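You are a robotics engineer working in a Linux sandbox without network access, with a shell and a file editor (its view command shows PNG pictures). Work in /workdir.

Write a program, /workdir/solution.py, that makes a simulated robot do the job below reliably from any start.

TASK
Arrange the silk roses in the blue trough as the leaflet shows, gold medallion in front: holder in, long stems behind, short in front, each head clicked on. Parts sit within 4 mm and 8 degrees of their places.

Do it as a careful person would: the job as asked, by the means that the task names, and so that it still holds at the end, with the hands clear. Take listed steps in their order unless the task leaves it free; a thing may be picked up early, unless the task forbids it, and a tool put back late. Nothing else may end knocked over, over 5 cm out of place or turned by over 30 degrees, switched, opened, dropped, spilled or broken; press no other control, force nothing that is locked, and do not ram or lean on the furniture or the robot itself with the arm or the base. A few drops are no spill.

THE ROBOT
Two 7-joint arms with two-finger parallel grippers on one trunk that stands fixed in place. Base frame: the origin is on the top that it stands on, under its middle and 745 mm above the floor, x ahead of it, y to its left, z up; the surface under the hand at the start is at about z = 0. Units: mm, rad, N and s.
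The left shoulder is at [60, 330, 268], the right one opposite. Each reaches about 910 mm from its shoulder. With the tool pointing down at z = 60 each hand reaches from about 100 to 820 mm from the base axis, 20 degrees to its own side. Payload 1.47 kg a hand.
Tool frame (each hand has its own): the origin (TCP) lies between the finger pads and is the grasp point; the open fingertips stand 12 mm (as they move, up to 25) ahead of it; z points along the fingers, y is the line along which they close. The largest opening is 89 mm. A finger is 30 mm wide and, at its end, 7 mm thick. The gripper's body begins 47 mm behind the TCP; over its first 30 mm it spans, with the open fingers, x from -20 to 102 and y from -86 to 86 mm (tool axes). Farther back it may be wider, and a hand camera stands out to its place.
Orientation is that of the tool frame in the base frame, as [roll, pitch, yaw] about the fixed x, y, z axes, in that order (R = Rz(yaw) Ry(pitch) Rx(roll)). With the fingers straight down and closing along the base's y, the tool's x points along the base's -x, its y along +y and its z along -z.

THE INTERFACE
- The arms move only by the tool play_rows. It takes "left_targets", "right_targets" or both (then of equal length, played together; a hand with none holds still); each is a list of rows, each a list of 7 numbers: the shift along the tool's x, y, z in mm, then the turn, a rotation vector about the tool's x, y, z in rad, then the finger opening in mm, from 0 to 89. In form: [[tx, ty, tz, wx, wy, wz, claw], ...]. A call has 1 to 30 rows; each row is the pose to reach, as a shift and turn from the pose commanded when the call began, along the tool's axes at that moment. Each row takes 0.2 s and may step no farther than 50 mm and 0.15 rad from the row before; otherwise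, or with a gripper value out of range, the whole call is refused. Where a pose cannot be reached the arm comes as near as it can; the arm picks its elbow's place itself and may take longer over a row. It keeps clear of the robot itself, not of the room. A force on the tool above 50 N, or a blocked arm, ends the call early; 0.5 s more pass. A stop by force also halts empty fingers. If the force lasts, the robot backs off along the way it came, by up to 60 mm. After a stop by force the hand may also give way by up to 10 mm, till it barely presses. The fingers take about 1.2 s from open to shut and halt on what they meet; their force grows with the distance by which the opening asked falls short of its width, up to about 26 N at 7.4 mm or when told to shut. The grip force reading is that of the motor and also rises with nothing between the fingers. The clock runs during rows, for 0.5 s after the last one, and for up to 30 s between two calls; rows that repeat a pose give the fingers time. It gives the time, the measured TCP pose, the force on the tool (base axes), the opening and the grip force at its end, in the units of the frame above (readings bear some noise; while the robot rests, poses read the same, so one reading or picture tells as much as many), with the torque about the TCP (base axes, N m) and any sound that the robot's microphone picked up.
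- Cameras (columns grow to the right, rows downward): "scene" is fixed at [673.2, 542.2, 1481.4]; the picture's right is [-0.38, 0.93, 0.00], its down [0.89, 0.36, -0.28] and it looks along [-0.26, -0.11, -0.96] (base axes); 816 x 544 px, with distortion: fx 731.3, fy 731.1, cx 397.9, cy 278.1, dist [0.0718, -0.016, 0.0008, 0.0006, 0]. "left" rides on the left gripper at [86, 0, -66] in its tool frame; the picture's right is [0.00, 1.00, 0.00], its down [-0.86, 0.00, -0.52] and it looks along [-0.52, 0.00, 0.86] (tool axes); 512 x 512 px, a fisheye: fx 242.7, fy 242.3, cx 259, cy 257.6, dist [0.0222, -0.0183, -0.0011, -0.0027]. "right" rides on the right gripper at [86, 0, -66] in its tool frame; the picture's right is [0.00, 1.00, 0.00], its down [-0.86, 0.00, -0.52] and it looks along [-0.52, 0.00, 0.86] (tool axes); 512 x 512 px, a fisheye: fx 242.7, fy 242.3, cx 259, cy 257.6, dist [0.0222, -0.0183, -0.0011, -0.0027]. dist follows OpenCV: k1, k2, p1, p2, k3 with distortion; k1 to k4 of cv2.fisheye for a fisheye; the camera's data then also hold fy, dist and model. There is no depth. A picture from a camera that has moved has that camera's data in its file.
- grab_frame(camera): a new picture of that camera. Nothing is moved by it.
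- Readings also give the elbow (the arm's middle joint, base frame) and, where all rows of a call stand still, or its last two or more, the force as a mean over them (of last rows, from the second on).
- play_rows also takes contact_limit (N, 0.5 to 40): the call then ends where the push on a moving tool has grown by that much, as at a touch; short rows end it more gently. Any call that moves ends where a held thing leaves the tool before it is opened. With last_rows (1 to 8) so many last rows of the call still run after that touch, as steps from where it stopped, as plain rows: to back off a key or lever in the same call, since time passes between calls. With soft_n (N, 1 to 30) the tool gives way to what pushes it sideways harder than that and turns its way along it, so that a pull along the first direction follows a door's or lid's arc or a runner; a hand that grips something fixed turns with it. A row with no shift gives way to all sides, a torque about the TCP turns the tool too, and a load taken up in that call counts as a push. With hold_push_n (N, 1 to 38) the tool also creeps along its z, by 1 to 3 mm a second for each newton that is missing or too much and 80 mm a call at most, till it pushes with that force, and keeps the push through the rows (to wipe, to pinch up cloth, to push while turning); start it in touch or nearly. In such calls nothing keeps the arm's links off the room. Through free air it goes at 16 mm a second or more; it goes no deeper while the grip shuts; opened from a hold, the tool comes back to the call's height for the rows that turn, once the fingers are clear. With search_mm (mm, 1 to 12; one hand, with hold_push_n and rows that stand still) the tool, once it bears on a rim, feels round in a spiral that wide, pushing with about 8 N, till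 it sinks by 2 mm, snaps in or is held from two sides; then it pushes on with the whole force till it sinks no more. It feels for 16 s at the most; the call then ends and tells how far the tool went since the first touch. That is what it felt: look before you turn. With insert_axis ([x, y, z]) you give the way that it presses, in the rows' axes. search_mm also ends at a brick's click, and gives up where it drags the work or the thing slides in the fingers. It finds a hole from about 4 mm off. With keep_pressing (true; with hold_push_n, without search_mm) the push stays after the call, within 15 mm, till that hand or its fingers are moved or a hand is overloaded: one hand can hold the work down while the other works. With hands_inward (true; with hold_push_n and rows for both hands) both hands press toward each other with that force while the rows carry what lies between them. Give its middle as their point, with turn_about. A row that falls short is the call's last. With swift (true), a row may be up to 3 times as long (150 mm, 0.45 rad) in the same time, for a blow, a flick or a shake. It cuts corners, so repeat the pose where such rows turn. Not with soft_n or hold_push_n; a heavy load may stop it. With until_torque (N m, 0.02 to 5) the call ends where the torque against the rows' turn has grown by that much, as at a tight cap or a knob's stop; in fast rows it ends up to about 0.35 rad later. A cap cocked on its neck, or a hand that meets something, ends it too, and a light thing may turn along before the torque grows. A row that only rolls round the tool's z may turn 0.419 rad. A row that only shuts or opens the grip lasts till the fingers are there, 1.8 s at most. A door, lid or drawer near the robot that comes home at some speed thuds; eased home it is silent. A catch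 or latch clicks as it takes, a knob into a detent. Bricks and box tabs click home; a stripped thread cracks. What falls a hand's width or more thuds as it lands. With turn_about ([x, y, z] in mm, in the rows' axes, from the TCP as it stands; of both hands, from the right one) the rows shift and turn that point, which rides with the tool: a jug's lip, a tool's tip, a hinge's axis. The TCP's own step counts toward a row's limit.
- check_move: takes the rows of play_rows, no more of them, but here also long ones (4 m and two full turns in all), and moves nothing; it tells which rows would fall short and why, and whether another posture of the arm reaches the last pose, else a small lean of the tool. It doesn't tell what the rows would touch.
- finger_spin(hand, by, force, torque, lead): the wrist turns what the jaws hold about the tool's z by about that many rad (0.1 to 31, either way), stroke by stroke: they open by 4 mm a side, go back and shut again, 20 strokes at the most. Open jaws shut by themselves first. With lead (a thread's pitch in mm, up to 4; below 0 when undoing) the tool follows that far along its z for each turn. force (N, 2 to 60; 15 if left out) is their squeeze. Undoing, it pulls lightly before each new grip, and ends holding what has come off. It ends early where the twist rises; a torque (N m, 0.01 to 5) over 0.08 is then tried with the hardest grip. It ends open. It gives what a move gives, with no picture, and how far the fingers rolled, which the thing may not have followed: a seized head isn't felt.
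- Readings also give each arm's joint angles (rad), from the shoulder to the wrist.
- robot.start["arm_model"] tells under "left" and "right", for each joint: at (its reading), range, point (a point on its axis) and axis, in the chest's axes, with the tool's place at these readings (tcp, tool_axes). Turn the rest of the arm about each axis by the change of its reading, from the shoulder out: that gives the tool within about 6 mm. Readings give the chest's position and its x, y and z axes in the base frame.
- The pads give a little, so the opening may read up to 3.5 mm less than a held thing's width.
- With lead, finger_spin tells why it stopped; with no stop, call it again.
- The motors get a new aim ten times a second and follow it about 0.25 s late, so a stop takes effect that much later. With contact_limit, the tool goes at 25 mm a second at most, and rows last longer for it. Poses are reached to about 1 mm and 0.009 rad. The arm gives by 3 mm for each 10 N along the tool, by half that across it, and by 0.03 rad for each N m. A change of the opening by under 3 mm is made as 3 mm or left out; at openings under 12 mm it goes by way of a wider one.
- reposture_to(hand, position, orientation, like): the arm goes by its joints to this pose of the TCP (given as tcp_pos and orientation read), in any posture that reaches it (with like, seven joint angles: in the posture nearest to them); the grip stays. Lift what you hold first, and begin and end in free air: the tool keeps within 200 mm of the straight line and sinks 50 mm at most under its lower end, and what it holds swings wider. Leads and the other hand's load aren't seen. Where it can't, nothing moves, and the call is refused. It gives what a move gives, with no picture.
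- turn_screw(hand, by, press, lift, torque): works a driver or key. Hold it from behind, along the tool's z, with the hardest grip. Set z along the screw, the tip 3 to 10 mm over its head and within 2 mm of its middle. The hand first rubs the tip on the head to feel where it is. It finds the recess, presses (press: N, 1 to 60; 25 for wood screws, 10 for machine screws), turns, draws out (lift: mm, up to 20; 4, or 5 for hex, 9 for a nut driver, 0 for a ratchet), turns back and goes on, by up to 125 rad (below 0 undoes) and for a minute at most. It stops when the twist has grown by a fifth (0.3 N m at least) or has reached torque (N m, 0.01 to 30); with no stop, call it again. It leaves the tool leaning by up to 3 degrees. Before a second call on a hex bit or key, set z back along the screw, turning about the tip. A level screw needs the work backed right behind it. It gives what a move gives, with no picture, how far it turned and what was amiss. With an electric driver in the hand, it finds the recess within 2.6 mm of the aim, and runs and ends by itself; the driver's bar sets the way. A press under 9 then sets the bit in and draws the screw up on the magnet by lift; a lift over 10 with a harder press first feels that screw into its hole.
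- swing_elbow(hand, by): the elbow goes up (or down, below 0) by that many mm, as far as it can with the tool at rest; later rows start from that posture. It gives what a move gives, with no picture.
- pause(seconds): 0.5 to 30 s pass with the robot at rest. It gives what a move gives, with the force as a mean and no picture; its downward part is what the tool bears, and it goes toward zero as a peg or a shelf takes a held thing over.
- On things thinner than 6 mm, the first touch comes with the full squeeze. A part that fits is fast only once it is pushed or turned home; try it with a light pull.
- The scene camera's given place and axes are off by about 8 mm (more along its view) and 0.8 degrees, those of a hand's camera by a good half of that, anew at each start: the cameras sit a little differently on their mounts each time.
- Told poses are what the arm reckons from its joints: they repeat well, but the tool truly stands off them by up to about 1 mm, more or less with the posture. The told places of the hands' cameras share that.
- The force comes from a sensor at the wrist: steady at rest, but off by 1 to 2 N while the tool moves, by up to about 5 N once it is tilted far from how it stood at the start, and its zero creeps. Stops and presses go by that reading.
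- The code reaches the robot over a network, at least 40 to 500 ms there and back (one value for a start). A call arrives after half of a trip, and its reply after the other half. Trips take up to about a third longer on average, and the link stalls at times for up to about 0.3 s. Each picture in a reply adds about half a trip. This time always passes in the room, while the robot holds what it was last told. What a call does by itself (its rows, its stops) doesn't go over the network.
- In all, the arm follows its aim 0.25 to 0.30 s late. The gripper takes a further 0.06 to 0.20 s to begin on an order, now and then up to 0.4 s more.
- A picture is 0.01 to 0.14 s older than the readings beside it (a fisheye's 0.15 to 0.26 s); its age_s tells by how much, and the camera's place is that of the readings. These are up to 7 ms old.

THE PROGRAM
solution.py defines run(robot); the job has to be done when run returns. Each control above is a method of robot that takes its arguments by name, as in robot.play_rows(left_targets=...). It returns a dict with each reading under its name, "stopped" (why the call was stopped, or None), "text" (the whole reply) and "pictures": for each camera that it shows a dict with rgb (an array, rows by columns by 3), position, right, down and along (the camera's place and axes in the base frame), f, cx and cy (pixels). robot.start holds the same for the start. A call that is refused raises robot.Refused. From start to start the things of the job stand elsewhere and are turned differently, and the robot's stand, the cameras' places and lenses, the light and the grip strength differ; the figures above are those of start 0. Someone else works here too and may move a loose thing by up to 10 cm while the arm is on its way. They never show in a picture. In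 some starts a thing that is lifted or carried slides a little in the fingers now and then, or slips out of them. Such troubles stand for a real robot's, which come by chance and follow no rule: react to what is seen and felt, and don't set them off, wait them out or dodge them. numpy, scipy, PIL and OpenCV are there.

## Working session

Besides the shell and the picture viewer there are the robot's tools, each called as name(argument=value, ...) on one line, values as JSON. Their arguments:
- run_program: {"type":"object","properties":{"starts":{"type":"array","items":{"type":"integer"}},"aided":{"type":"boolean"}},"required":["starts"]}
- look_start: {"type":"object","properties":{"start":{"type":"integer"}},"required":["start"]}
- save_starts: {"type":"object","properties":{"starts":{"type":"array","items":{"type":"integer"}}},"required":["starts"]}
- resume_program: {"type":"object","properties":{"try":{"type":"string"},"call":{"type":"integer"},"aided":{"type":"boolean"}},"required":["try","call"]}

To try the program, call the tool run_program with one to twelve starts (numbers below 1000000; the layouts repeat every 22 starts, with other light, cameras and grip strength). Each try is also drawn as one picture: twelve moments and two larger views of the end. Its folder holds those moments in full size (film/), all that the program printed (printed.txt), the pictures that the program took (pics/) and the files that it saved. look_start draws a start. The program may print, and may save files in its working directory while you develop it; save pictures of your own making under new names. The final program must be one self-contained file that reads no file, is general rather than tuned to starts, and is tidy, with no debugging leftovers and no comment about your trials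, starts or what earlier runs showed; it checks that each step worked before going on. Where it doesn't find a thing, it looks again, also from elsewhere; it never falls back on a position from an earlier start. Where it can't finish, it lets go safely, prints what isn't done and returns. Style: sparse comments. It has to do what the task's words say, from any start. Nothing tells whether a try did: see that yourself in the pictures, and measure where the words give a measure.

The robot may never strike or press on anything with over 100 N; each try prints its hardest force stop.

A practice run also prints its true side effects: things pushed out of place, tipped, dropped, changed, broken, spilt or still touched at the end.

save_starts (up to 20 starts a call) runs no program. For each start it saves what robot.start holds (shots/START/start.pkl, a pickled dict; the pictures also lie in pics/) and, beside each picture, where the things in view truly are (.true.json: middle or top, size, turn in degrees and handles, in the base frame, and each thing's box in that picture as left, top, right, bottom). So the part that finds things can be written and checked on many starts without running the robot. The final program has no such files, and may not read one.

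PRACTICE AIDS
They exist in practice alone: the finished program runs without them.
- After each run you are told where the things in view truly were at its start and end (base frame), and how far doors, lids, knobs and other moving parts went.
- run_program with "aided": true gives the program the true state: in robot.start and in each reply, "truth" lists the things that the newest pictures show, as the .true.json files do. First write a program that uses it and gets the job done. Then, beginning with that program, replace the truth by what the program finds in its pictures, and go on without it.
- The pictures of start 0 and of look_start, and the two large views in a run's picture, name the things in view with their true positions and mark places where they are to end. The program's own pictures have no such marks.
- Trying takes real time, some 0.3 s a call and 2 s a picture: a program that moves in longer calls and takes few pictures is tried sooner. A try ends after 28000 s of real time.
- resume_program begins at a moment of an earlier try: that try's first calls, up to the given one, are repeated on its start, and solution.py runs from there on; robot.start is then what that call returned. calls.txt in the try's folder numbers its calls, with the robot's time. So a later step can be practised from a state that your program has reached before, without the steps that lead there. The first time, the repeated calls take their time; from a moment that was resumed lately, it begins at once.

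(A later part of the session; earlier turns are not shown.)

```bash
cd /workdir; cat dev/vision.py; cat dev/dbg.py; cat dev/off.py dev/data.py dev/build.sh
```

```text
def spin(a):
    return np.column_stack([way(a), way(a + PI / 2), UP])


def ramp(v, lo, hi):
    return np.clip((v - lo) / (hi - lo), 0, 1).astype(np.float32)


def box(xs, ys, zs):
    return np.stack(np.meshgrid(xs, ys, zs, indexing="ij"), -1).reshape(-1, 3).astype(float)


def ring(radius, z, n=12):
    return np.array([at(radius * way(2 * PI * k / n), z) for k in range(n)])


def rounded(length, width, radius, z):
    corners = box(np.linspace(-1, 1, 5), (-1, 1), [0]) * [length / 2 - radius, width / 2 - radius, 0]
    return np.vstack([ring(radius, z, 16) + corner for corner in corners])


def stem_parts(length):
    """A stem with its foot at the origin; the lower leaf points along x."""
    outline = [(0, 1), (0.2, 7.2), (0.45, 9.9), (0.75, 6.6), (1, 0)]
    leaf = np.array([[3.3 + 18.9 * t, side * w, 44 + 24.1 * t] for t, w in outline for side in (-1, 1)])
    shaft = np.vstack([ring(2.6, 0), ring(3.8, 5), ring(3.8, length - 8)])
    peg = np.vstack([ring(2.2, length - 8), ring(2.2, length)])
    return [shaft, peg, leaf - 1.7 * UP, leaf * [-1, 1, 1] + 1.7 * UP]


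BOARD, SOCKET, FLOOR, TOP = 9.0, 22.0, 44.0, 80.0
LENGTH = {"long": 128.0, "short": 93.0}
HOLES = box((-66, 0, 66), (-28, 28), [0])
HEAD = [np.vstack([ring(26.3, 0, 24), ring(23, 7, 16), ring(10, 10), ring(22.5, -10, 16), ring(14, -18)])]
# Each thing as a list of convex parts. A head's origin is the middle of its rim, the holder's that of its top.
PARTS = {
    "trough": [np.vstack([rounded(211, 106, 14, 81), rounded(207, 102, 12, 85), rounded(202, 97, 10, 43),
                          rounded(160, 60, 10, 9)])],
    "holder": [np.vstack([rounded(194, 89, 9, 0), rounded(190, 85, 9, -44)])],
    "long": stem_parts(128), "short": stem_parts(93),
    "pink": HEAD, "red": HEAD, "yellow": HEAD, "white": HEAD,
}
# How surely each pixel of a view shows a kind of thing, from 0 to 1.
COVER = {
    "trough": lambda v: ramp(v.b - v.r, 0.0, 0.25),
    "filled trough": lambda v: np.max([COVER["trough"](v), COVER["holder"](v),
                                       ramp(v.b - v.r, -0.38, -0.28) * ramp(v.r, 0.0, -0.1)], 0),
    "holder": lambda v: ramp(v.green, 0.08, 0.25),
    "stem": lambda v: ramp(v.green, 0.08, 0.35),
    "stem on holder": lambda v: ramp(v.green / np.median(np.r_[v.green[(abs(v.green - 0.33) < 0.15) & v.open], 0.33]),
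                                     1.25, 1.6),
    "gold": lambda v: ramp(v.b, -0.45, -0.8) * ramp(v.r, 0.1, 0.25),
    "pink": lambda v: ramp(v.r + v.b, 0.15, 0.55),
    "red": lambda v: ramp(v.r + v.b, 0.2, 0.8),
    "yellow": lambda v: ramp(v.b, -0.45, -0.85) * ramp(v.r, -0.1, 0.05),
    "white": lambda v: ramp(abs(v.r - v.b - 0.06), 0.27, 0.14) * ramp(v.green, 0.27, 0.17) * ramp(v.light, 1.0, 0.85),
}


class Thing:
    """A thing's kind and pose; sunk is how much of its lower end is out of sight."""

    def __init__(self, kind, p, R=np.eye(3), sunk=-np.inf):
        self.kind, self.p, self.R, self.sunk = kind, np.asarray(p, float), R, sunk
        self.yaw, self.lean = bearing(R[:, 0]), math.acos(np.clip(R[2, 2], -1, 1))

    def point(self, local):
        return self.p + np.asarray(local, float) @ self.R.T

    def parts(self):
        return [self.point(np.maximum(part, [-np.inf, -np.inf, self.sunk])) for part in PARTS[self.kind]]

    def cloud(self):
        return np.vstack([np.linspace(part, np.roll(part, k, 0), 12).reshape(-1, 3)
                          for part in self.parts() for k in (1, len(part) // 4, len(part) // 2)])

    def moved(self, shift, turn=np.eye(3), pivot=np.zeros(3)):
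        return Thing(self.kind, pivot + shift + turn @ (self.p - pivot), turn @ self.R, self.sunk)

    def on(self, frame):
        """From the axes of frame to those of the base."""
        return self.moved(frame.p, frame.R)

    def seen_from(self, frame):
        return self.moved(-frame.p @ frame.R, frame.R.T)


def without(views, things):
    """Copies of the views that leave these things out."""
    return [copy.copy(view).hide([part for thing in things for part in thing.parts()], 3) for view in views]


class View:
    """A picture of the hand camera, white-balanced on the gripper's body."""

    def __init__(self, picture, arm, mount):
        axes = np.column_stack([picture[key] for key in ("right", "down", "along")])
        self.told = np.array(picture["position"], float), Rot.from_matrix(axes).as_matrix()
        self.f, self.c = np.array([picture["f"], picture["fy"]]), np.array([picture["cx"], picture["cy"]])
        self.k = np.array(picture["dist"], float)
        self.place(mount)
        raw = picture["rgb"].astype(np.float32)
        white = np.median(raw[470:495, 215:300], (0, 1))
        rgb = cv2.GaussianBlur(np.minimum(raw / white, 255 / white.max()), (0, 0), 0.6) + 0.02
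        self.light = rgb[..., 1]
        self.r, self.b = np.log(rgb[..., 0] / self.light), np.log(rgb[..., 2] / self.light)
        self.green = np.minimum(-0.6 * self.r - 0.5 * self.b, 0.1 - 2 * self.r)
        rows, columns = np.indices(self.light.shape)
        self.open = (np.hypot(columns - self.c[0], rows - self.c[1]) < 258) & (rows < 400)
        g, tip = 0.48 * arm.gap + 0.5, 26 - 13 * (arm.gap / 89) ** 2.5
        finger = np.vstack([box((-16, 16), (g, g + 9), [tip]), box((-16, 16), (g, g + 16), (tip - 13, tip - 42))])
        link = np.vstack([box((-14, 14), (g + 2, g + 26), [tip - 40]), box((-9, 9), (20, g + 55), [-52])])
        self.hide([arm.p + part * [1, side, 1] @ arm.R.T for part in (finger, link) for side in (-1, 1)])

    def place(self, mount):
        p, R = self.told
        self.p, self.R = p + R @ mount[:3], R @ Rot.from_rotvec(mount[3:]).as_matrix()
        return self

    def bend(self, t):
        return 1 + t ** 2 * (self.k[0] + t ** 2 * (self.k[1] + t ** 2 * (self.k[2] + t ** 2 * self.k[3])))

    def pixel(self, points):
        X = (points - self.p) @ self.R
        r = np.hypot(X[..., 0], X[..., 1]) + 1e-9
        t = np.arctan2(r, X[..., 2])
        return X[..., :2] * (t * self.bend(np.minimum(t, 1.4)) / r)[..., None] * self.f + self.c

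    def hit(self, pixels, z):
        """Where the rays through these pixels meet the level z."""
        x = (pixels - self.c) / self.f
        t = r = np.hypot(x[..., 0], x[..., 1]) + 1e-9
        for _ in range(5):
            t = r / self.bend(t)
        ray = np.concatenate([x * (np.sin(t) / r)[..., None], np.cos(t)[..., None]], -1) @ self.R.T
        return self.p + ray * ((z - self.p[2]) / np.minimum(ray[..., 2], -0.05))[..., None]

    def hide(self, parts, rim=0):
        """Leave these convex parts out of all that is measured in this view."""
        mask = np.zeros(self.open.shape, np.uint8)
        for part in parts:
            cv2.fillConvexPoly(mask, cv2.convexHull(self.pixel(part).round().astype(np.int32)), 1)
        self.open = self.open & (cv2.dilate(mask, np.ones((2 * rim + 1,) * 2, np.uint8)) == 0)
        return self

    def sample(self, image, points):
        """The image's values at these points; NaN where they aren't in view."""
        column, row = np.clip(self.pixel(points).round().astype(int), 0, len(image) - 1).T
        return np.where(self.open[row, column], image[row, column], np.nan)

    def holes(self):
        """Pixels of small dark spots in the holder's green."""
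        around = cv2.medianBlur((np.clip(self.light, 0, 1) * 255).astype(np.uint8), 25) / 255
        dark = 1 - self.light / np.maximum(around, 0.03)
        count, labels, stats, _ = cv2.connectedComponentsWithStats(((dark > 0.3) & self.open).astype(np.uint8))
        found = []
        for n in range(1, count):
            x, y, w, h, area = stats[n]
            if 8 < area < 330 and area > 0.55 * w * h and max(w, h) < 2 * min(w, h) and min(x, y) > 4:
                crop = np.s_[y - 4:y + h + 4, x - 4:x + w + 4]
                spot = cv2.dilate((labels[crop] == n).astype(np.uint8), np.ones((3, 3), np.uint8)) > 0
                if np.mean(self.green[crop][~spot] > 0.15) > 0.8 and self.open[crop][spot].all():
                    m = cv2.moments(ramp(dark[crop], 0.12, 0.42) * spot)
                    found.append([x - 4 + m["m10"] / m["m00"], y - 4 + m["m01"] / m["m00"]])
        return np.array(found).reshape(-1, 2)


class Patch:
    """The part of a view around some points, redrawn without distortion."""

    def __init__(self, view, cover, points, margin):
        rays = (points - view.p) / np.linalg.norm(points - view.p, axis=1)[:, None]
        along = rays.mean(0) / np.linalg.norm(rays.mean(0))
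        side = np.cross(rays[np.argmin(rays @ along)], along)
        side /= np.linalg.norm(side)
        self.p, self.R = view.p, np.column_stack([side, np.cross(along, side), along])
        self.f, self.corner = view.f[0], 0
        self.f *= min(1, 200 / np.ptp(self.flat(points), axis=0).max())
        flat = self.flat(points)
        self.corner, self.size = flat.min(0) - margin, tuple(int(n) for n in np.ptp(flat, axis=0) + 2 * margin)
        u, v = np.meshgrid(*[np.arange(n) + c for n, c in zip(self.size, self.corner)])
        source = view.pixel(view.p + np.dstack([u, v, np.full_like(u, self.f)]) @ self.R.T).astype(np.float32)
        self.cover = cv2.remap(cover.astype(np.float32), source, None, cv2.INTER_LINEAR)
        self.open = cv2.remap(view.open.astype(np.float32), source, None, cv2.INTER_LINEAR)

    def flat(self, points):
        X = (points - self.p) @ self.R
        return X[:, :2] / np.maximum(X[:, 2:], 5) * self.f - self.corner

    def draw(self, parts):
        canvas = np.zeros((4 * self.size[1], 4 * self.size[0]), np.uint8)
        for part in parts:
            outline = cv2.convexHull(np.clip(self.flat(part) * 64 + 24, -9e4, 9e4).astype(np.int32))
            cv2.fillConvexPoly(canvas, outline, 255, shift=4)
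        return cv2.resize(canvas, self.size, interpolation=cv2.INTER_AREA) / np.float32(255)

    def misfit(self, parts, blur):
        return cv2.GaussianBlur((self.draw(parts) - self.cover) * self.open, (0, 0), blur).ravel()


def fit(views, cover, thing, doubt, axes=np.eye(3), pivot=None, blurs=(3, 1)):
    """Move a thing till its outline matches the cover in all views.

    doubt gives the expected shifts along and turns about the axes; zeros keep them. The result tells the
    share of the outline that is covered and a gain to rank rival fits by.
    """
    pivot, points = thing.p if pivot is None else pivot, np.vstack(thing.parts())
    patches = [Patch(view, COVER[cover](view), points, 4 * blurs[0]) for view in views]
    levers = [np.linalg.norm(np.cross(axis, points - pivot), axis=1).max() for axis in axes.T]
    doubt = np.array(doubt, float)
    steps = np.diag(0.5 / np.r_[1, 1, 1, levers])[doubt > 0]
    stiff, x = np.diag(0.3 * (steps.sum(1) / doubt[doubt > 0]) ** 2), np.zeros(len(steps))

    def posed(x):
        shift, turn = (x @ steps).reshape(2, 3) @ axes.T
        return thing.moved(shift, Rot.from_rotvec(turn).as_matrix(), pivot)

    def misfit(x, blur):
        parts = posed(x).parts()
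        return np.concatenate([patch.misfit(parts, blur) for patch in patches])

    for blur in blurs:
        for _ in range(10):
            J = np.array([misfit(x + e, blur) - misfit(x - e, blur) for e in np.eye(len(x))]) / 2
            move = np.linalg.solve(J @ J.T + stiff + 0.01 * np.eye(len(x)), -J @ misfit(x, blur) - stiff @ x)
            x = x + np.clip(move, -3 * blur, 3 * blur)
            if np.abs(move).max() < 0.1 * blur:
                break
    found = posed(x)
    drawn = [patch.draw(found.parts()) * patch.open for patch in patches]
    area, met = np.array([[d.sum(), (d * patch.cover).sum()] for d, patch in zip(drawn, patches)]).T
    found.share = met.sum() / max(area.sum(), 60)
    found.gain = (2 * met - area) @ [patch.f ** -2 for patch in patches]
    return found


def match_holes(view, z, stretch):
    """The holder with its top at level z, and the numbers and pixels of its holes; None if not seen."""
    pixels = view.holes()
    spots, pattern, found = view.hit(pixels, z) @ [1, 1j, 0], HOLES @ [1, 1j, 0], None
    for a, b in itertools.combinations(spots, 2):
        for i, j in itertools.permutations(range(6), 2):
            turn = (b - a) / (pattern[j] - pattern[i])
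            if abs(abs(turn) - 1) < stretch and turn.imag >= 0:
                apart = np.abs((a + turn * (pattern - pattern[i]))[:, None] - spots)
                seen = np.flatnonzero(apart.min(1) < 3)
                if len(seen) > (len(found[1]) if found else 4):
                    near = apart.argmin(1)[seen]
                    turn, middle = np.polyfit(pattern[seen], spots[near], 1)
                    found = Thing("holder", [middle.real, middle.imag, z], spin(np.angle(turn))), seen, pixels[near]
    return found


def calibrate(sights):
    """The camera's offset on its mount and the holder's pose, from its holes in several views."""
    first = sights[0][1]

    def misfit(x):
        holes = Thing("holder", at(x[6:], first.p[2]), spin(x[8])).point(HOLES)
        errors = [view.place(x[:6]).pixel(holes[seen if holder.R[:, 0] @ first.R[:, 0] > 0 else 5 - seen]) - pixels
                  for view, holder, seen, pixels in sights]
        return np.r_[np.vstack(errors).ravel(), 0.04 * x[:3], 30 * x[3:6]]

    best = least_squares(misfit, np.r_[np.zeros(6), first.p[:2], first.yaw], x_scale="jac")
    return best.x[:6], Thing("holder", at(best.x[6:], first.p[2]), spin(best.x[8])), best.fun[:-6].std()


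XS, YS = np.arange(150, 640, 2.0), np.arange(-300, 820, 2.0)


def agreed(views, cover, points):
    """The least cover of each point among the three nearest views, if two of them show it."""
    values = np.array([view.sample(COVER[cover](view), points) for view in views])
    order = np.argsort([np.linalg.norm(points - view.p, axis=1) for view in views], 0)
    values = np.take_along_axis(values, order[:3], 0)
    return np.where(np.isfinite(values).sum(0) > 1, np.nan_to_num(values, nan=1).min(0), 0)


def within(trough, points, rim):
    return (np.abs((points - trough.p) @ trough.R)[..., :2] < [105 + rim, 52.5 + rim]).all(-1)


def find_trough(views):
    """The pose at which the trough's blue rim stands out best from its surroundings, if it does."""
    points, cells = box(XS, YS, [82]), box(*[np.arange(-130, 131, 2)] * 2, [0]).reshape(131, 131, 3)
    cover, best = agreed(views, "trough", points).reshape(len(XS), -1), (0.15, None)
    for yaw in np.arange(0, PI, 0.035):
        out = (np.abs(cells @ spin(yaw))[..., :2] - [105, 52.5]).max(2)
        rim, around = (out > -6) & (out < -1), (out > 3) & (out < 12)
        score = cv2.filter2D(cover, -1, rim / rim.sum() - around / around.sum(), borderType=cv2.BORDER_CONSTANT)
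        if score.max() > best[0]:
            best = score.max(), Thing("trough", at(points[score.argmax()], 0), spin(yaw))
    return best[1]


def best_fit(views, guesses, doubt):
    rough = [fit(views, "stem", guess, doubt, blurs=(doubt[0] / 1.6,)) for guess in guesses]
    return fit(views, "stem", max(rough, key=lambda stem: stem.gain), doubt, blurs=(2, 1))


def nearest(views, p, count):
    return sorted(views, key=lambda view: span(view.p, p))[:count]


def find_stems(views, trough):
    """The stems outside the trough: first those that stand, then those that lie."""
    points = box(XS, YS, [0])
    points, stems = points[~within(trough, points, 3)], []
    spots = points[agreed(views, "stem", points + 50 * UP) > 0.3]
    height = np.mean([agreed(views, "stem", spots + z * UP) for z in range(34, 94, 6)], 0)
    for spot in spots[np.argsort(-height)[:(height > 0.75).sum()]]:
        if all(span(spot, stem.p) > 12 for stem in stems):
            guesses = [Thing(kind, at(spot, BOARD), spin(k * PI / 3), SOCKET) for kind in LENGTH for k in range(3)]
            stems.append(best_fit(nearest(views, spot, 3), guesses, (4, 4, 0, 0, 0, 1)))
    stems = [stem for stem in stems if stem.share > 0.5]
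    views = without(views, [trough] + stems)
    levels = np.arange(4, 50, 5)
    filled = np.array([agreed(views, "stem", points + z * UP) for z in levels]) > 0.5
    mask = np.zeros((len(XS), len(YS)), np.uint8)
    cells = tuple(((points[:, :2] - [XS[0], YS[0]]) / 2).round().astype(int).T)
    mask[cells] = filled.any(0)
    count, labels = cv2.connectedComponents(cv2.dilate(mask, np.ones((5, 5), np.uint8)))
    for n in range(1, count):
        level, cell = np.nonzero(filled & (labels[cells] == n))
        cloud = points[cell] + levels[level, None] * UP
        if len(cloud) > 80:
            axis = np.linalg.svd(cloud - cloud.mean(0), full_matrices=False)[2][0]
            ends = np.percentile((cloud - cloud.mean(0)) @ axis, [1, 99])
            if ends[1] - ends[0] > 55:
                middle = cloud.mean(0) + ends.mean() * axis
                stems.append(best_fit(nearest(views, middle, 3), lying(middle, axis), (8, 8, 8, 0.5, 0.5, 0.5)))
    return [stem for stem in stems if stem.share > 0.5]


def lying(middle, axis):
    """The ways in which a stem may lie along an axis."""
    side = np.cross(UP, axis) / np.linalg.norm(np.cross(UP, axis))
    return [Thing(kind, middle - z * length / 2, np.column_stack([side, np.cross(z, side), z]) @ spin(roll))
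            for kind, length in LENGTH.items() for z in (axis, -axis) for roll in (-PI / 4, 0, PI / 4)]


def shade(view, head):
    """The colour of a head that matched as red or pink."""
    points = head.point(box(*[np.arange(-12, 13, 2)] * 2, [0]))
    red, blue = (np.nansum(view.sample(np.exp(channel) * view.light, points)) for channel in (view.r, view.b))
    return head.kind if head.kind not in ("pink", "red") else "red" if red > 2 * blue else "pink"


def find_heads(views, trough, colour):
    """Places where a disc of this colour stands out from its surroundings, the clearest first."""
    points = box(XS, YS, [48])
    cover = agreed(views, colour, points).reshape(len(XS), -1)
    radius = 2 * np.hypot(*np.mgrid[-20:21, -20:21])
    disc, around = radius < 20, (radius > 30) & (radius < 38)
    score = cv2.filter2D(cover, -1, disc / disc.sum() - around / around.sum()).ravel()
    score[within(trough, points, 15)] = 0
    heads = []
    while score.max() > 0.4:
        heads.append(Thing(colour, at(points[score.argmax()], 52), spin(PI / 2)))
        score[np.linalg.norm(points - heads[-1].p, axis=1) < 40] = 0
    return [head for head in heads if shade(*nearest(views, head.p, 1), head) == colour]


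import json, pickle, traceback, sys as _sys
np.set_printoptions(precision=2, suppress=True, linewidth=200)
LOG = []; TXT = open('dbg.txt', 'w'); STATE = {'t': 0, 'truth': []}
def note(*a): print('%6.1f' % STATE['t'], *a, file=TXT, flush=True)
_read = Arm.read
def read(s, rep):
    _read(s, rep); STATE['t'] = rep['time_s']
    x = [l[:160] for l in rep['text'].split('\n') if not l.startswith(('right_', 'left_', 'chest', 'time', 'left joints', 'right joints')) and not any(k in l for k in ('picture', 'hardest press', 'stops so far'))]
    if x: note('  X', s.p, s.force, x)
Arm.read = read
def look(s):
    rep = s.robot.grab_frame(camera='left'); STATE['truth'] = rep.get('truth', [])
    f = _sys._getframe(1); tag = f.f_code.co_name + '<' + f.f_back.f_code.co_name
    LOG.append(dict(tag=tag, truth=STATE['truth'], p=s.arm.p.tolist(), R=s.arm.R.tolist(), yaw=s.arm.yaw, gap=s.arm.gap, t=STATE['t'], q=s.arm.q.tolist(), mount=s.mount.tolist(),
                    held=s.held and [s.held.kind, s.held.p.tolist(), s.held.R.tolist()], placed=[[t.kind, t.p.tolist(), t.R.tolist()] for t in s.placed()]))
    json.dump(LOG, open('log.json', 'w'))
    note('look', len(LOG) - 1, tag, s.arm.p, round(s.arm.yaw, 2), s.arm.gap)
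    return View(rep['pictures']['left'], s.arm, s.mount)
Job.look = look
def truth_of(t):
    key = {'long': 'rose stem', 'short': 'rose stem', 'trough': 'trough', 'holder': 'holder'}.get(t.kind, 'silk')
    c = t.point([0, 0, {'long': 64, 'short': 46.5, 'trough': 47, 'holder': -10}.get(t.kind, -10.5)])
    T = [u for u in STATE['truth'] if key in u['name']]
    if not T: return ''
    u = min(T, key=lambda u: np.linalg.norm(c - u['centre']))
    return 'err %s yaw %.1f tilt %.1f/%d' % (c - u['centre'], wrap(math.degrees(t.yaw) - u['yaw'], 360 if t.kind in LENGTH else 180), math.degrees(t.lean), u['tilt'])
_fit = fit
def fit(views, cover, thing, *a, **k):
    r = _fit(views, cover, thing, *a, **k); who = _sys._getframe(1).f_code.co_name
    if who not in ('<listcomp>', '<genexpr>') and not (who == 'best_fit' and len(k.get('blurs')) == 1):
        note('  fit', who, r.kind, r.p, 'd', r.p - thing.p, 'dyaw %.1f share %.2f' % (math.degrees(wrap(r.yaw - thing.yaw)), r.share), truth_of(r))
    return r
def spy(name, show=lambda s, r: ''):
    f = getattr(Job, name)
    def g(s, *a, **k):
        r = f(s, *a, **k); note(name, show(s, r)); return r
    setattr(Job, name, g)
spy('study', lambda s, r: '%s %s yaw %.1f share %.2f %s' % (r.kind, r.p, math.degrees(r.yaw), r.share, truth_of(r)))
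spy('prepare', lambda s, r: '%s trough %s %.1f' % (s.mount * [1, 1, 1, 1e3, 1e3, 1e3], s.trough.p, math.degrees(s.trough.yaw)))
spy('sight', lambda s, r: 'hole %s held %s' % (r, s.held.p)); spy('spot_hole', lambda s, r: r)
spy('aim', lambda s, r: s.held.on(s.arm).p)
spy('take', lambda s, r: '%s %s gap %.1f' % (s.held.kind, s.held.p, s.arm.gap))
spy('take_stock', lambda s, r: [(t.kind, t.p.round().tolist(), round(t.lean, 1)) for t in s.loose])
spy('lift', lambda s, r: s.arm.force); spy('peck', lambda s, r: r); spy('put_stem'); spy('stand_up'); spy('put_head'); spy('put_holder')
_cal = calibrate
def calibrate(s):
    r = _cal(s); note('calibrate', len(s), r[0] * [1, 1, 1, 1e3, 1e3, 1e3], r[2], truth_of(r[1])); return r
_init = Trouble.__init__
Trouble.__init__ = lambda s, *a: (note('TROUBLE', *a), Exception.__init__(s, *a))[1]

spy('lower', lambda s, r: '%s %s lean %.1f' % (r.kind, r.p, math.degrees(r.lean)))
_run = Job.run
def run_(s):
    try:
        _run(s)
    except Exception:
        note(traceback.format_exc()); print(traceback.format_exc())
    s.look()
Job.run = run_
import sys,itertools,time,pickle; sys.path.insert(0,'dev')
from data import *
from mont import *
import types
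np.set_printoptions(precision=2,suppress=True,linewidth=170)
def setup(g,*files):
    for f in files: exec(open(f'dev/{f}.py').read(),g)
def arm(l): return types.SimpleNamespace(p=np.array(l['p']),R=np.array(l['R']),gap=l['gap'])
def wb(v): 
    n=np.dstack([np.exp(v.b),np.ones_like(v.b),np.exp(v.r)])*v.light[...,None]
    return np.clip(n**.8*200,0,255).astype('u1')
cm=lambda a,lo,hi: cv2.applyColorMap((np.clip((a-lo)/(hi-lo),0,1)*255).astype('u1'),cv2.COLORMAP_TURBO)
import json,glob,numpy as np,cv2
def load(f):
    d=json.load(open(f[:-4]+'.json')); d['rgb']=cv2.imread(f)[...,::-1].copy(); d['name']=f
    return d
def log(run):
    L=json.load(open(f'runs/{run}/log.json')); F=[f for f in sorted(glob.glob(f'runs/{run}/pics/*_left.png'),key=lambda f:int(f.split('/')[-1].split('_')[0])) if not f.split('/')[-1].startswith('000')]
    assert len(F)==len(L),(len(F),len(L))
    for l,f in zip(L,F): l['file']=f
    return L
def near(T, name, p, d=1e9):
    c = [t for t in T if name in t['name'] and np.linalg.norm(np.array(t['centre'][:len(p)]) - p) < d]
    return min(c, key=lambda t: np.linalg.norm(np.array(t['centre'][:len(p)]) - p)) if c else None
import os
RUNS=sorted(r for r in os.listdir('runs') if r[:3] in ('018','019','020'))
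cd /workdir
{ cat dev/motion.py; echo; echo; cat dev/vision.py; echo; echo; cat dev/job.py; for f in "$@"; do cat dev/$f.py; done; } > solution.py
python -c "import solution" && wc -l solution.py
```

```bash
cd /workdir; for s in 319 330 337 323; do echo == $s; grep -E "straighten|spot_head|refit_trough" runs/037_start$s/dbg.txt | tail -32 | cut -c1-220; python dev/final.py runs/037_start$s; done
```

```text
== 319
 633.3   fit refit_trough trough [262.26 198.51   0.  ] d [-0.62 -0.1   0.  ] dyaw -0.0 share 0.99 err [-0.74 -0.49 -0.  ] yaw -0.5 tilt 0.0/0
 651.3   fit spot_head red [284.89 211.6  195.5 ] d [-2.59 -0.39  0.  ] dyaw 0.0 share 0.94 err [-1.11 -0.4  -0.  ] yaw 61.0 tilt 0.0/0
 681.6   fit refit_trough trough [262.54 197.94   0.  ] d [-0.34 -0.68  0.  ] dyaw -0.1 share 0.99 err [-0.46 -1.06 -0.  ] yaw -0.6 tilt 0.0/0
 696.2   fit spot_head white [315.28 153.61 195.5 ] d [-3.73 -0.39  0.  ] dyaw 0.0 share 0.97 err [-0.72 -0.39 -0.  ] yaw 60.0 tilt 0.0/0
 702.5 look 93 straighten<attempt [221.8 274.1 329.5] -1.07 0.0
 706.8 look 94 straighten<attempt [304.2 123.  329.6] 2.07 0.0
 706.8   fit refit_trough trough [261.24 201.21   0.  ] d [-1.65  2.6   0.  ] dyaw 0.0 share 0.99 err [-1.76  2.21  0.  ] yaw -0.5 tilt 0.0/0
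 706.8   fit spot_head pink [205.52 244.38 160.5 ] d [ 0.42 -1.43  0.  ] dyaw 0.0 share 0.92 err [-1.48  0.38 -0.  ] yaw 61.0 tilt 0.0/0
 706.8   fit spot_head yellow [236.41 185.65 160.5 ] d [-0.23 -2.18  0.  ] dyaw 0.0 share 0.93 err [ 0.41 -0.35 -0.  ] yaw 61.0 tilt 0.0/0
 706.8   fit spot_head pink [266.01 126.86 160.5 ] d [-2.18 -2.99  0.  ] dyaw 0.0 share 0.95 err [-0.99 -1.14 -0.  ] yaw 60.0 tilt 0.0/0
 706.8   fit spot_head white [255.49 270.53 195.5 ] d [ 1.2  -2.03  0.  ] dyaw 0.0 share 0.98 err [ 0.49 -0.47 -0.  ] yaw 61.0 tilt 0.0/0
 706.8   fit spot_head red [285.68 211.17 195.5 ] d [-0.15 -3.42  0.  ] dyaw 0.0 share 0.93 err [-0.32  0.17 -0.  ] yaw 61.0 tilt 0.0/0
 706.8   fit spot_head white [315.38 153.85 195.5 ] d [-2.   -2.76  0.  ] dyaw 0.0 share 0.95 err [-0.62 -0.15 -0.  ] yaw 60.0 tilt 0.0/0
 747.7 look 95 straighten<attempt [302.4 125.4 329.9] 2.07 0.0
 752.0 look 96 straighten<attempt [220.3 277.  329.7] -1.07 0.0
 752.0   fit refit_trough trough [259.51 204.75   0.  ] d [-1.73  3.54  0.  ] dyaw -0.2 share 0.98 err [-3.49  5.75 -0.  ] yaw -0.6 tilt 0.0/0
 752.0   fit spot_head pink [206.26 243.95 160.5 ] d [ 2.74 -5.58  0.  ] dyaw 0.0 share 0.92 err [-0.74 -0.05 -0.  ] yaw 60.8 tilt 0.0/0
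 752.0   fit spot_head yellow [236.61 185.23 160.5 ] d [ 1.74 -6.22  0.  ] dyaw 0.0 share 0.91 err [ 0.61 -0.77 -0.  ] yaw 60.8 tilt 0.0/0
 752.0   fit spot_head pink [266.41 126.23 160.5 ] d [ 0.19 -7.14  0.  ] dyaw 0.0 share 0.95 err [-0.59 -1.77 -0.  ] yaw 60.8 tilt 0.0/0
 752.0   fit spot_head white [256.07 270.04 195.5 ] d [ 3.27 -6.09  0.  ] dyaw 0.0 share 0.98 err [ 1.07 -0.96 -0.  ] yaw 60.8 tilt 0.0/0
 752.0   fit spot_head red [285.26 214.7  195.5 ] d [ 1.11 -3.35  0.  ] dyaw 0.0 share 0.92 err [ 0.26 -0.3  -0.  ] yaw 60.8 tilt 0.0/2
 752.0   fit spot_head white [319.43 156.37 195.5 ] d [ 3.94 -3.59  0.  ] dyaw 0.0 share 0.95 err [-0.57 -1.63 -0.  ] yaw 59.8 tilt 0.0/2
 837.3 look 97 straighten<attempt [218.5 280.8 329.5] -1.08 0.0
 841.6 look 98 straighten<attempt [300.3 128.9 329.7] 2.06 0.0
 841.6   fit refit_trough trough [256.92 206.44   0.  ] d [-2.59  1.69  0.  ] dyaw -0.3 share 0.85 err [-6.08  7.44 -0.  ] yaw -0.9 tilt 0.0/0
 841.6   fit spot_head pink [205.5 245.1 160.5] d [ 4.33 -6.41  0.  ] dyaw 0.0 share 0.92 err [-0.5  0.1 -0. ] yaw 60.5 tilt 0.0/0
 841.6   fit spot_head yellow [236.43 186.96 160.5 ] d [ 4.22 -6.3   0.  ] dyaw 0.0 share 0.92 err [ 0.43  0.96 -0.  ] yaw 60.5 tilt 0.0/0
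 841.6   fit spot_head pink [270.78 126.77 160.5 ] d [ 7.52 -8.25  0.  ] dyaw 0.0 share 0.95 err [-0.22 -0.23 -0.  ] yaw 60.5 tilt 0.0/2
 843.8 look 99 straighten<attempt [297.3 129.9 329.6] 2.07 0.0
 848.0 look 100 straighten<attempt [216.2 282.3 329.8] -1.08 0.0
 848.0   fit refit_trough trough [249.1  223.45   0.  ] d [-7.82 17.02  0.  ] dyaw 1.2 share 0.73 err [-13.9   24.45  -0.  ] yaw 0.2 tilt 0.0/0
 848.0   fit spot_head pink [206.47 244.05 160.5 ] d [ 14.03 -23.34   0.  ] dyaw 0.0 share 0.95 err [ 0.47 -0.95 -0.  ] yaw 61.7 tilt 0.0/0
runs/037_start319 [Errno 2] No such file or directory: 'runs/runs/037_start319/log.json'
== 330
 755.2   fit spot_head yellow [301.08 372.69 160.5 ] d [-1.48  1.85  0.  ] dyaw 0.0 share 0.93 err [-1.92 -0.31 -0.  ] yaw 53.4 tilt 0.0/0
 755.2   fit spot_head pink [264.72 429.65 160.5 ] d [-1.99  3.38  0.  ] dyaw 0.0 share 0.93 err [-1.28  0.65 -0.  ] yaw 53.4 tilt 0.0/0
 755.2   fit spot_head white [289.84 286.65 195.5 ] d [-1.52  1.64  0.  ] dyaw 0.0 share 0.97 err [-1.16  0.65 -0.  ] yaw 52.4 tilt 0.0/0
 755.2   fit spot_head red [253.17 342.15 195.5 ] d [-2.35  1.71  0.  ] dyaw 0.0 share 0.94 err [-0.83  0.15 -0.  ] yaw 52.4 tilt 0.0/0
 755.2   fit spot_head white [217.89 397.02 195.5 ] d [-1.8   1.15  0.  ] dyaw 0.0 share 0.99 err [-1.11  0.02 -0.  ] yaw 52.4 tilt 0.0/0
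 774.7 look 94 straighten<attempt [232.2 427.7 329.8] -0.99 0.0
 779.0 look 95 straighten<attempt [326.  283.3 329.5] 2.15 0.0
 779.0   fit refit_trough trough [279.51 354.79   0.  ] d [ 0.47 -0.85  0.  ] dyaw -0.0 share 0.99 err [ 0.51 -2.21 -0.  ] yaw -0.1 tilt 0.0/0
 779.0   fit spot_head pink [337.24 318.38 160.5 ] d [-1.6   3.83  0.  ] dyaw 0.0 share 0.94 err [-0.76  0.38 -0.  ] yaw 53.4 tilt 0.0/0
 779.0   fit spot_head yellow [300.94 372.72 160.5 ] d [-2.08  2.74  0.  ] dyaw 0.0 share 0.94 err [-2.06 -0.28 -0.  ] yaw 53.4 tilt 0.0/0
 779.0   fit spot_head pink [264.73 429.41 160.5 ] d [-2.47  3.99  0.  ] dyaw 0.0 share 0.94 err [-1.27  1.41 -0.  ] yaw 53.4 tilt 0.0/0
 779.0   fit spot_head white [289.73 286.71 195.5 ] d [-2.07  2.55  0.  ] dyaw 0.0 share 0.97 err [-1.27  0.71 -0.  ] yaw 52.4 tilt 0.0/0
 779.0   fit spot_head red [253.08 342.27 195.5 ] d [-2.91  2.68  0.  ] dyaw 0.0 share 0.94 err [-0.92  0.27 -0.  ] yaw 52.4 tilt 0.0/0
 779.0   fit spot_head white [217.7  396.92 195.5 ] d [-2.47  1.89  0.  ] dyaw 0.0 share 0.99 err [-1.3  -0.08 -0.  ] yaw 52.4 tilt 0.0/0
 857.3 look 96 straighten<attempt [326.  282.6 329.8] 2.15 0.0
 861.6 look 97 straighten<attempt [232.9 426.8 329.7] -1.0 0.0
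 861.6   fit refit_trough trough [278.86 356.02   0.  ] d [-0.65  1.24  0.  ] dyaw 0.3 share 0.96 err [-0.14 -0.98 -0.  ] yaw 0.1 tilt 0.0/0
 861.6   fit spot_head pink [337.56 318.09 160.5 ] d [-0.81  2.03  0.  ] dyaw 0.0 share 0.94 err [-0.44  0.09 -0.  ] yaw 52.6 tilt 0.0/0
 861.6   fit spot_head yellow [300.6  373.57 160.5 ] d [-1.71  2.24  0.  ] dyaw 0.0 share 0.93 err [-1.4  -0.43 -0.  ] yaw 53.6 tilt 0.0/0
 861.6   fit spot_head pink [264.68 429.79 160.5 ] d [-1.56  3.19  0.  ] dyaw 0.0 share 0.93 err [-1.32  0.79 -0.  ] yaw 53.6 tilt 0.0/0
 861.6   fit spot_head white [289.64 287.14 195.5 ] d [-1.84  1.69  0.  ] dyaw 0.0 share 0.98 err [-1.36  0.14 -0.  ] yaw 52.6 tilt 0.0/0
 861.6   fit spot_head red [253.13 342.29 195.5 ] d [-2.28  1.57  0.  ] dyaw 0.0 share 0.94 err [-0.87  0.29 -0.  ] yaw 52.6 tilt 0.0/0
 861.6   fit spot_head white [217.98 396.78 195.5 ] d [-1.36  0.79  0.  ] dyaw 0.0 share 0.98 err [-1.02 -0.22 -0.  ] yaw 52.6 tilt 0.0/0
 880.6 look 98 straighten<attempt [231.7 427.6 329.8] -1.0 0.0
 884.9 look 99 straighten<attempt [326.3 284.  329.5] 2.15 0.0
 884.9   fit refit_trough trough [279.58 354.55   0.  ] d [ 0.72 -1.47  0.  ] dyaw -0.1 share 0.99 err [ 0.58 -2.45 -0.  ] yaw 0.0 tilt 0.0/0
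 884.9   fit spot_head pink [337.45 318.05 160.5 ] d [-1.57  3.58  0.  ] dyaw 0.0 share 0.94 err [-0.55  0.05 -0.  ] yaw 52.5 tilt 0.0/0
 884.9   fit spot_head yellow [300.36 373.51 160.5 ] d [-2.7  3.7  0. ] dyaw 0.0 share 0.94 err [-1.64 -0.49 -0.  ] yaw 53.5 tilt 0.0/0
 884.9   fit spot_head pink [264.61 429.22 160.5 ] d [-2.48  4.07  0.  ] dyaw 0.0 share 0.94 err [-1.39  1.22 -0.  ] yaw 53.5 tilt 0.0/0
 884.9   fit spot_head white [289.4  286.98 195.5 ] d [-2.66  3.03  0.  ] dyaw 0.0 share 0.98 err [-1.6  -0.02 -0.  ] yaw 52.5 tilt 0.0/0
 884.9   fit spot_head red [253.11 341.92 195.5 ] d [-2.99  2.62  0.  ] dyaw 0.0 share 0.94 err [-0.89 -0.08 -0.  ] yaw 52.5 tilt 0.0/0
 884.9   fit spot_head white [217.63 396.68 195.5 ] d [-2.51  2.04  0.  ] dyaw 0.0 share 0.99 err [-1.37 -0.32 -0.  ] yaw 52.5 tilt 0.0/0
runs/037_start330 [Errno 2] No such file or directory: 'runs/runs/037_start330/log.json'
== 337
 396.6   fit refit_trough trough [309.62 348.93   0.  ] d [0.61 2.14 0.  ] dyaw 0.7 share 0.99 err [0.62 1.93 0.  ] yaw 0.6 tilt 0.0/0
 446.7   fit refit_trough trough [309.85 347.53   0.  ] d [0.84 0.75 0.  ] dyaw 0.1 share 0.99 err [ 0.85  0.53 -0.  ] yaw 0.0 tilt 0.0/0
 544.5   fit refit_trough trough [308.88 347.79   0.  ] d [-0.13  1.01  0.  ] dyaw 0.3 share 0.99 err [-0.12  0.79 -0.  ] yaw 0.2 tilt 0.0/0
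 560.2   fit spot_head pink [338.5  281.87 160.5 ] d [-0.68  0.12  0.  ] dyaw 0.0 share 0.96 err [-0.5  -0.13 -0.  ] yaw 86.0 tilt 0.0/0
 586.9   fit refit_trough trough [309.11 347.75   0.  ] d [0.1  0.96 0.  ] dyaw 0.2 share 0.99 err [ 0.11  0.75 -0.  ] yaw 0.1 tilt 0.0/0
 602.6   fit spot_head yellow [336.8  348.46 160.5 ] d [-0.2   0.75  0.  ] dyaw 0.0 share 0.95 err [-1.2   1.46 -0.  ] yaw 86.0 tilt 0.0/0
 631.4   fit refit_trough trough [309.06 348.85   0.  ] d [0.05 2.06 0.  ] dyaw 0.4 share 0.98 err [ 0.06  1.85 -0.  ] yaw 0.3 tilt 0.0/0
 647.4   fit spot_head pink [332.44 412.57 160.5 ] d [-2.38 -1.11  0.  ] dyaw 0.0 share 0.97 err [-1.56 -0.43 -0.  ] yaw 86.0 tilt 0.0/0
 673.7   fit refit_trough trough [309.45 348.49   0.  ] d [0.44 1.71 0.  ] dyaw 0.2 share 0.99 err [ 0.45  1.49 -0.  ] yaw 0.1 tilt 0.0/0
 686.0   fit spot_head white [285.38 280.59 195.5 ] d [2.17 0.69 0.  ] dyaw 0.0 share 0.97 err [-0.62  0.59 -0.  ] yaw 86.0 tilt 0.0/0
 708.5   fit refit_trough trough [309.22 347.76   0.  ] d [0.21 0.97 0.  ] dyaw 0.3 share 0.99 err [ 0.22  0.76 -0.  ] yaw 0.2 tilt 0.0/0
 722.9   fit spot_head red [281.27 346.66 195.5 ] d [0.24 0.8  0.  ] dyaw 0.0 share 0.94 err [ 0.27  0.66 -0.  ] yaw 86.0 tilt 0.0/0
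 749.5   fit refit_trough trough [309.04 348.57   0.  ] d [0.03 1.78 0.  ] dyaw 0.3 share 0.98 err [ 0.04  1.57 -0.  ] yaw 0.2 tilt 0.0/0
 765.4   fit spot_head white [275.63 408.89 195.5 ] d [-3.22 -2.93  0.  ] dyaw 0.0 share 0.99 err [-0.37  0.89 -0.  ] yaw 75.0 tilt 0.0/3
 770.9 look 95 straighten<attempt [312.  260.4 330. ] 1.61 0.0
 774.8 look 96 straighten<attempt [305.6 432.9 329.8] -1.54 0.0
 774.8   fit refit_trough trough [309.13 348.56   0.  ] d [0.12 1.77 0.  ] dyaw 0.5 share 0.99 err [ 0.13  1.56 -0.  ] yaw 0.4 tilt 0.0/0
 774.8   fit spot_head pink [341.64 282.94 160.5 ] d [ 1.74 -0.86  0.  ] dyaw 0.0 share 0.93 err [-0.36  0.94 -0.  ] yaw 86.5 tilt 0.0/0
 774.8   fit spot_head yellow [338.29 348.97 160.5 ] d [ 1.18 -0.78  0.  ] dyaw 0.0 share 0.94 err [-0.71  0.97 -0.  ] yaw 86.5 tilt 0.0/0
 774.8   fit spot_head pink [339.54 414.09 160.5 ] d [ 5.23 -1.6   0.  ] dyaw 0.0 share 0.88 err [-0.46  1.09 -0.  ] yaw 86.5 tilt 0.0/2
 774.8   fit spot_head white [286.14 281.23 195.5 ] d [ 2.19 -0.21  0.  ] dyaw 0.0 share 0.98 err [ 0.14  1.23 -0.  ] yaw 87.5 tilt 0.0/0
 774.8   fit spot_head red [282.41 347.03 195.5 ] d [ 1.25 -0.34  0.  ] dyaw 0.0 share 0.91 err [ 0.41  0.03 -0.  ] yaw 87.5 tilt 0.0/0
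 774.8   fit spot_head white [275.16 408.54 195.5 ] d [-3.2  -4.77  0.  ] dyaw 0.0 share 0.97 err [-0.84  0.54 -0.  ] yaw 75.5 tilt 0.0/3
 804.6 look 97 straighten<attempt [305.6 434.8 329.6] -1.53 0.0
 808.5 look 98 straighten<attempt [312.8 262.2 330.2] 1.61 0.0
 808.5   fit refit_trough trough [309.19 346.21   0.  ] d [ 0.06 -2.35  0.  ] dyaw -0.1 share 0.99 err [ 0.19 -0.79  0.  ] yaw 0.3 tilt 0.0/0
 808.5   fit spot_head pink [341.87 282.74 160.5 ] d [2.   1.33 0.  ] dyaw 0.0 share 0.92 err [-0.13  0.74 -0.  ] yaw 86.4 tilt 0.0/0
 808.5   fit spot_head yellow [338.29 348.8  160.5 ] d [1.13 1.45 0.  ] dyaw 0.0 share 0.92 err [-0.71  0.8  -0.  ] yaw 86.4 tilt 0.0/0
 808.5   fit spot_head pink [336.2  414.87 160.5 ] d [1.73 1.57 0.  ] dyaw 0.0 share 0.88 err [-0.8   0.87 -0.  ] yaw 86.4 tilt 0.0/0
 808.5   fit spot_head white [286.08 280.83 195.5 ] d [2.17 1.71 0.  ] dyaw 0.0 share 0.98 err [ 0.08  0.83 -0.  ] yaw 86.4 tilt 0.0/0
 808.5   fit spot_head red [282.46 346.68 195.5 ] d [1.24 1.62 0.  ] dyaw 0.0 share 0.89 err [ 0.46  0.68 -0.  ] yaw 87.4 tilt 0.0/0
 808.5   fit spot_head white [280.47 412.44 195.5 ] d [1.95 1.43 0.  ] dyaw 0.0 share 0.96 err [-0.53  0.44 -0.  ] yaw 75.4 tilt 0.0/0
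runs/037_start337 [Errno 2] No such file or directory: 'runs/runs/037_start337/log.json'
== 323
  60.3   fit refit_trough trough [287.53 340.61   0.  ] d [ 0.63 -0.97  0.  ] dyaw -0.1 share 0.97 err [ 0.53  0.61 -0.  ] yaw -0.0 tilt 0.0/0
  69.8   fit refit_trough trough [287.16 340.67   0.  ] d [-0.37  0.06  0.  ] dyaw -0.0 share 0.97 err [ 0.16  0.67 -0.  ] yaw -0.0 tilt 0.0/0
  69.8   fit refit_trough trough [287.16 340.67   0.  ] d [-0.37  0.06  0.  ] dyaw -0.0 share 0.97 err [ 0.16  0.67 -0.  ] yaw -0.0 tilt 0.0/0
  87.7   fit refit_trough trough [286.41 340.56   0.  ] d [-0.76 -0.12  0.  ] dyaw 0.1 share 0.98 err [-0.59  0.56 -0.  ] yaw 0.0 tilt 0.0/0
 114.5   fit refit_trough trough [287.35 340.63   0.  ] d [ 0.19 -0.04  0.  ] dyaw 0.0 share 1.00 err [ 0.35  0.63 -0.  ] yaw -0.0 tilt 0.0/0
 161.7   fit refit_trough trough [287.09 339.96   0.  ] d [-0.07 -0.71  0.  ] dyaw 0.0 share 0.99 err [ 0.09 -0.04 -0.  ] yaw -0.0 tilt 0.0/0
 223.8   fit refit_trough trough [287.09 339.64   0.  ] d [-0.07 -1.03  0.  ] dyaw 0.1 share 0.99 err [ 0.09 -0.36 -0.  ] yaw 0.0 tilt 0.0/0
 273.8   fit refit_trough trough [286.58 341.12   0.  ] d [-0.58  0.45  0.  ] dyaw -0.0 share 1.00 err [-0.42  1.12 -0.  ] yaw -0.0 tilt 0.0/0
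 371.9   fit refit_trough trough [287.8 340.4   0. ] d [ 0.64 -0.27  0.  ] dyaw -0.4 share 0.99 err [ 0.8  0.4 -0. ] yaw -0.4 tilt 0.0/0
 422.6   fit refit_trough trough [287.67 339.76   0.  ] d [ 0.51 -0.92  0.  ] dyaw -0.3 share 0.99 err [ 0.67 -0.24 -0.  ] yaw -0.3 tilt 0.0/0
 474.2   fit refit_trough trough [287.12 340.6    0.  ] d [-0.04 -0.07  0.  ] dyaw -0.1 share 1.00 err [ 0.12  0.6  -0.  ] yaw -0.1 tilt 0.0/0
 551.0   fit refit_trough trough [287.28 340.27   0.  ] d [ 0.12 -0.4   0.  ] dyaw 0.1 share 0.99 err [ 0.28  0.27 -0.  ] yaw 0.1 tilt 0.0/0
 571.1   fit spot_head pink [273.14 411.82 160.5 ] d [-0.39  0.76  0.  ] dyaw 0.0 share 0.95 err [ 0.14  0.82 -0.  ] yaw -74.0 tilt 0.0/0
 604.3   fit refit_trough trough [287.78 340.24   0.  ] d [ 0.62 -0.43  0.  ] dyaw -0.1 share 0.99 err [ 0.78  0.24 -0.  ] yaw -0.1 tilt 0.0/0
 622.5   fit spot_head yellow [259.07 347.53 160.5 ] d [-0.7   1.02  0.  ] dyaw 0.0 share 0.94 err [ 0.07  0.53 -0.  ] yaw -74.0 tilt 0.0/0
 654.3   fit refit_trough trough [287.63 340.02   0.  ] d [ 0.47 -0.65  0.  ] dyaw -0.0 share 0.99 err [ 0.63  0.02 -0.  ] yaw -0.1 tilt 0.0/0
 669.8   fit spot_head pink [246.55 283.08 160.5 ] d [0.53 1.12 0.  ] dyaw 0.0 share 0.96 err [-0.45  1.08 -0.  ] yaw -63.0 tilt 0.0/0
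 704.5   fit refit_trough trough [287.23 340.61   0.  ] d [ 0.07 -0.06  0.  ] dyaw -0.1 share 0.99 err [ 0.23  0.61 -0.  ] yaw -0.1 tilt 0.0/0
 725.1   fit spot_head white [329.96 400.37 195.5 ] d [1.66 0.98 0.  ] dyaw 0.0 share 0.96 err [-0.04  0.37 -0.  ] yaw -62.0 tilt 0.0/0
 755.3   fit refit_trough trough [287.79 340.51   0.  ] d [ 0.63 -0.16  0.  ] dyaw -0.1 share 0.98 err [ 0.79  0.51 -0.  ] yaw -0.2 tilt 0.0/0
 772.4   fit spot_head red [315.3  336.88 195.5 ] d [0.75 2.04 0.  ] dyaw 0.0 share 0.89 err [-0.7   0.88 -0.  ] yaw -74.0 tilt 0.0/0
 806.3   fit refit_trough trough [287.41 339.83   0.  ] d [ 0.25 -0.84  0.  ] dyaw 0.0 share 0.98 err [ 0.41 -0.17 -0.  ] yaw 0.0 tilt 0.0/0
 823.8   fit spot_head white [301.96 269.76 195.5 ] d [ 1.16 -0.53  0.  ] dyaw 0.0 share 0.98 err [-1.04  0.76 -0.  ] yaw -64.0 tilt 0.0/0
 831.0 look 95 straighten<attempt [305.7 423.7 330.2] -1.78 0.0
 836.2 look 96 straighten<attempt [268.9 256.5 330. ] 1.36 0.0
 836.2   fit refit_trough trough [287.82 341.07   0.  ] d [0.66 0.39 0.  ] dyaw 0.0 share 0.99 err [ 0.82  1.07 -0.  ] yaw -0.0 tilt 0.0/0
 836.2   fit spot_head pink [274.72 410.76 160.5 ] d [ 0.57 -0.68  0.  ] dyaw 0.0 share 0.92 err [-0.28  0.76 -0.  ] yaw -75.0 tilt 0.0/0
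 836.2   fit spot_head yellow [262.46 346.03 160.5 ] d [ 2.03 -0.86  0.  ] dyaw 0.0 share 0.92 err [ 1.46  0.03 -0.  ] yaw -74.0 tilt 0.0/0
 836.2   fit spot_head pink [247.94 281.31 160.5 ] d [ 1.23 -1.03  0.  ] dyaw 0.0 share 0.94 err [-0.06 -0.69 -0.  ] yaw -62.0 tilt 0.0/0
 836.2   fit spot_head white [330.34 398.52 195.5 ] d [ 1.41 -1.28  0.  ] dyaw 0.0 share 0.98 err [ 0.34 -0.48 -0.  ] yaw -62.0 tilt 0.0/0
 836.2   fit spot_head red [316.23 334.83 195.5 ] d [ 1.02 -0.41  0.  ] dyaw 0.0 share 0.91 err [ 0.23 -0.17 -0.  ] yaw -74.0 tilt 0.0/0
 836.2   fit spot_head white [302.04 269.48 195.5 ] d [ 0.56 -1.21  0.  ] dyaw 0.0 share 0.95 err [-0.96  0.48 -0.  ] yaw -64.0 tilt 0.0/0
runs/037_start323 [Errno 2] No such file or directory: 'runs/runs/037_start323/log.json'
```

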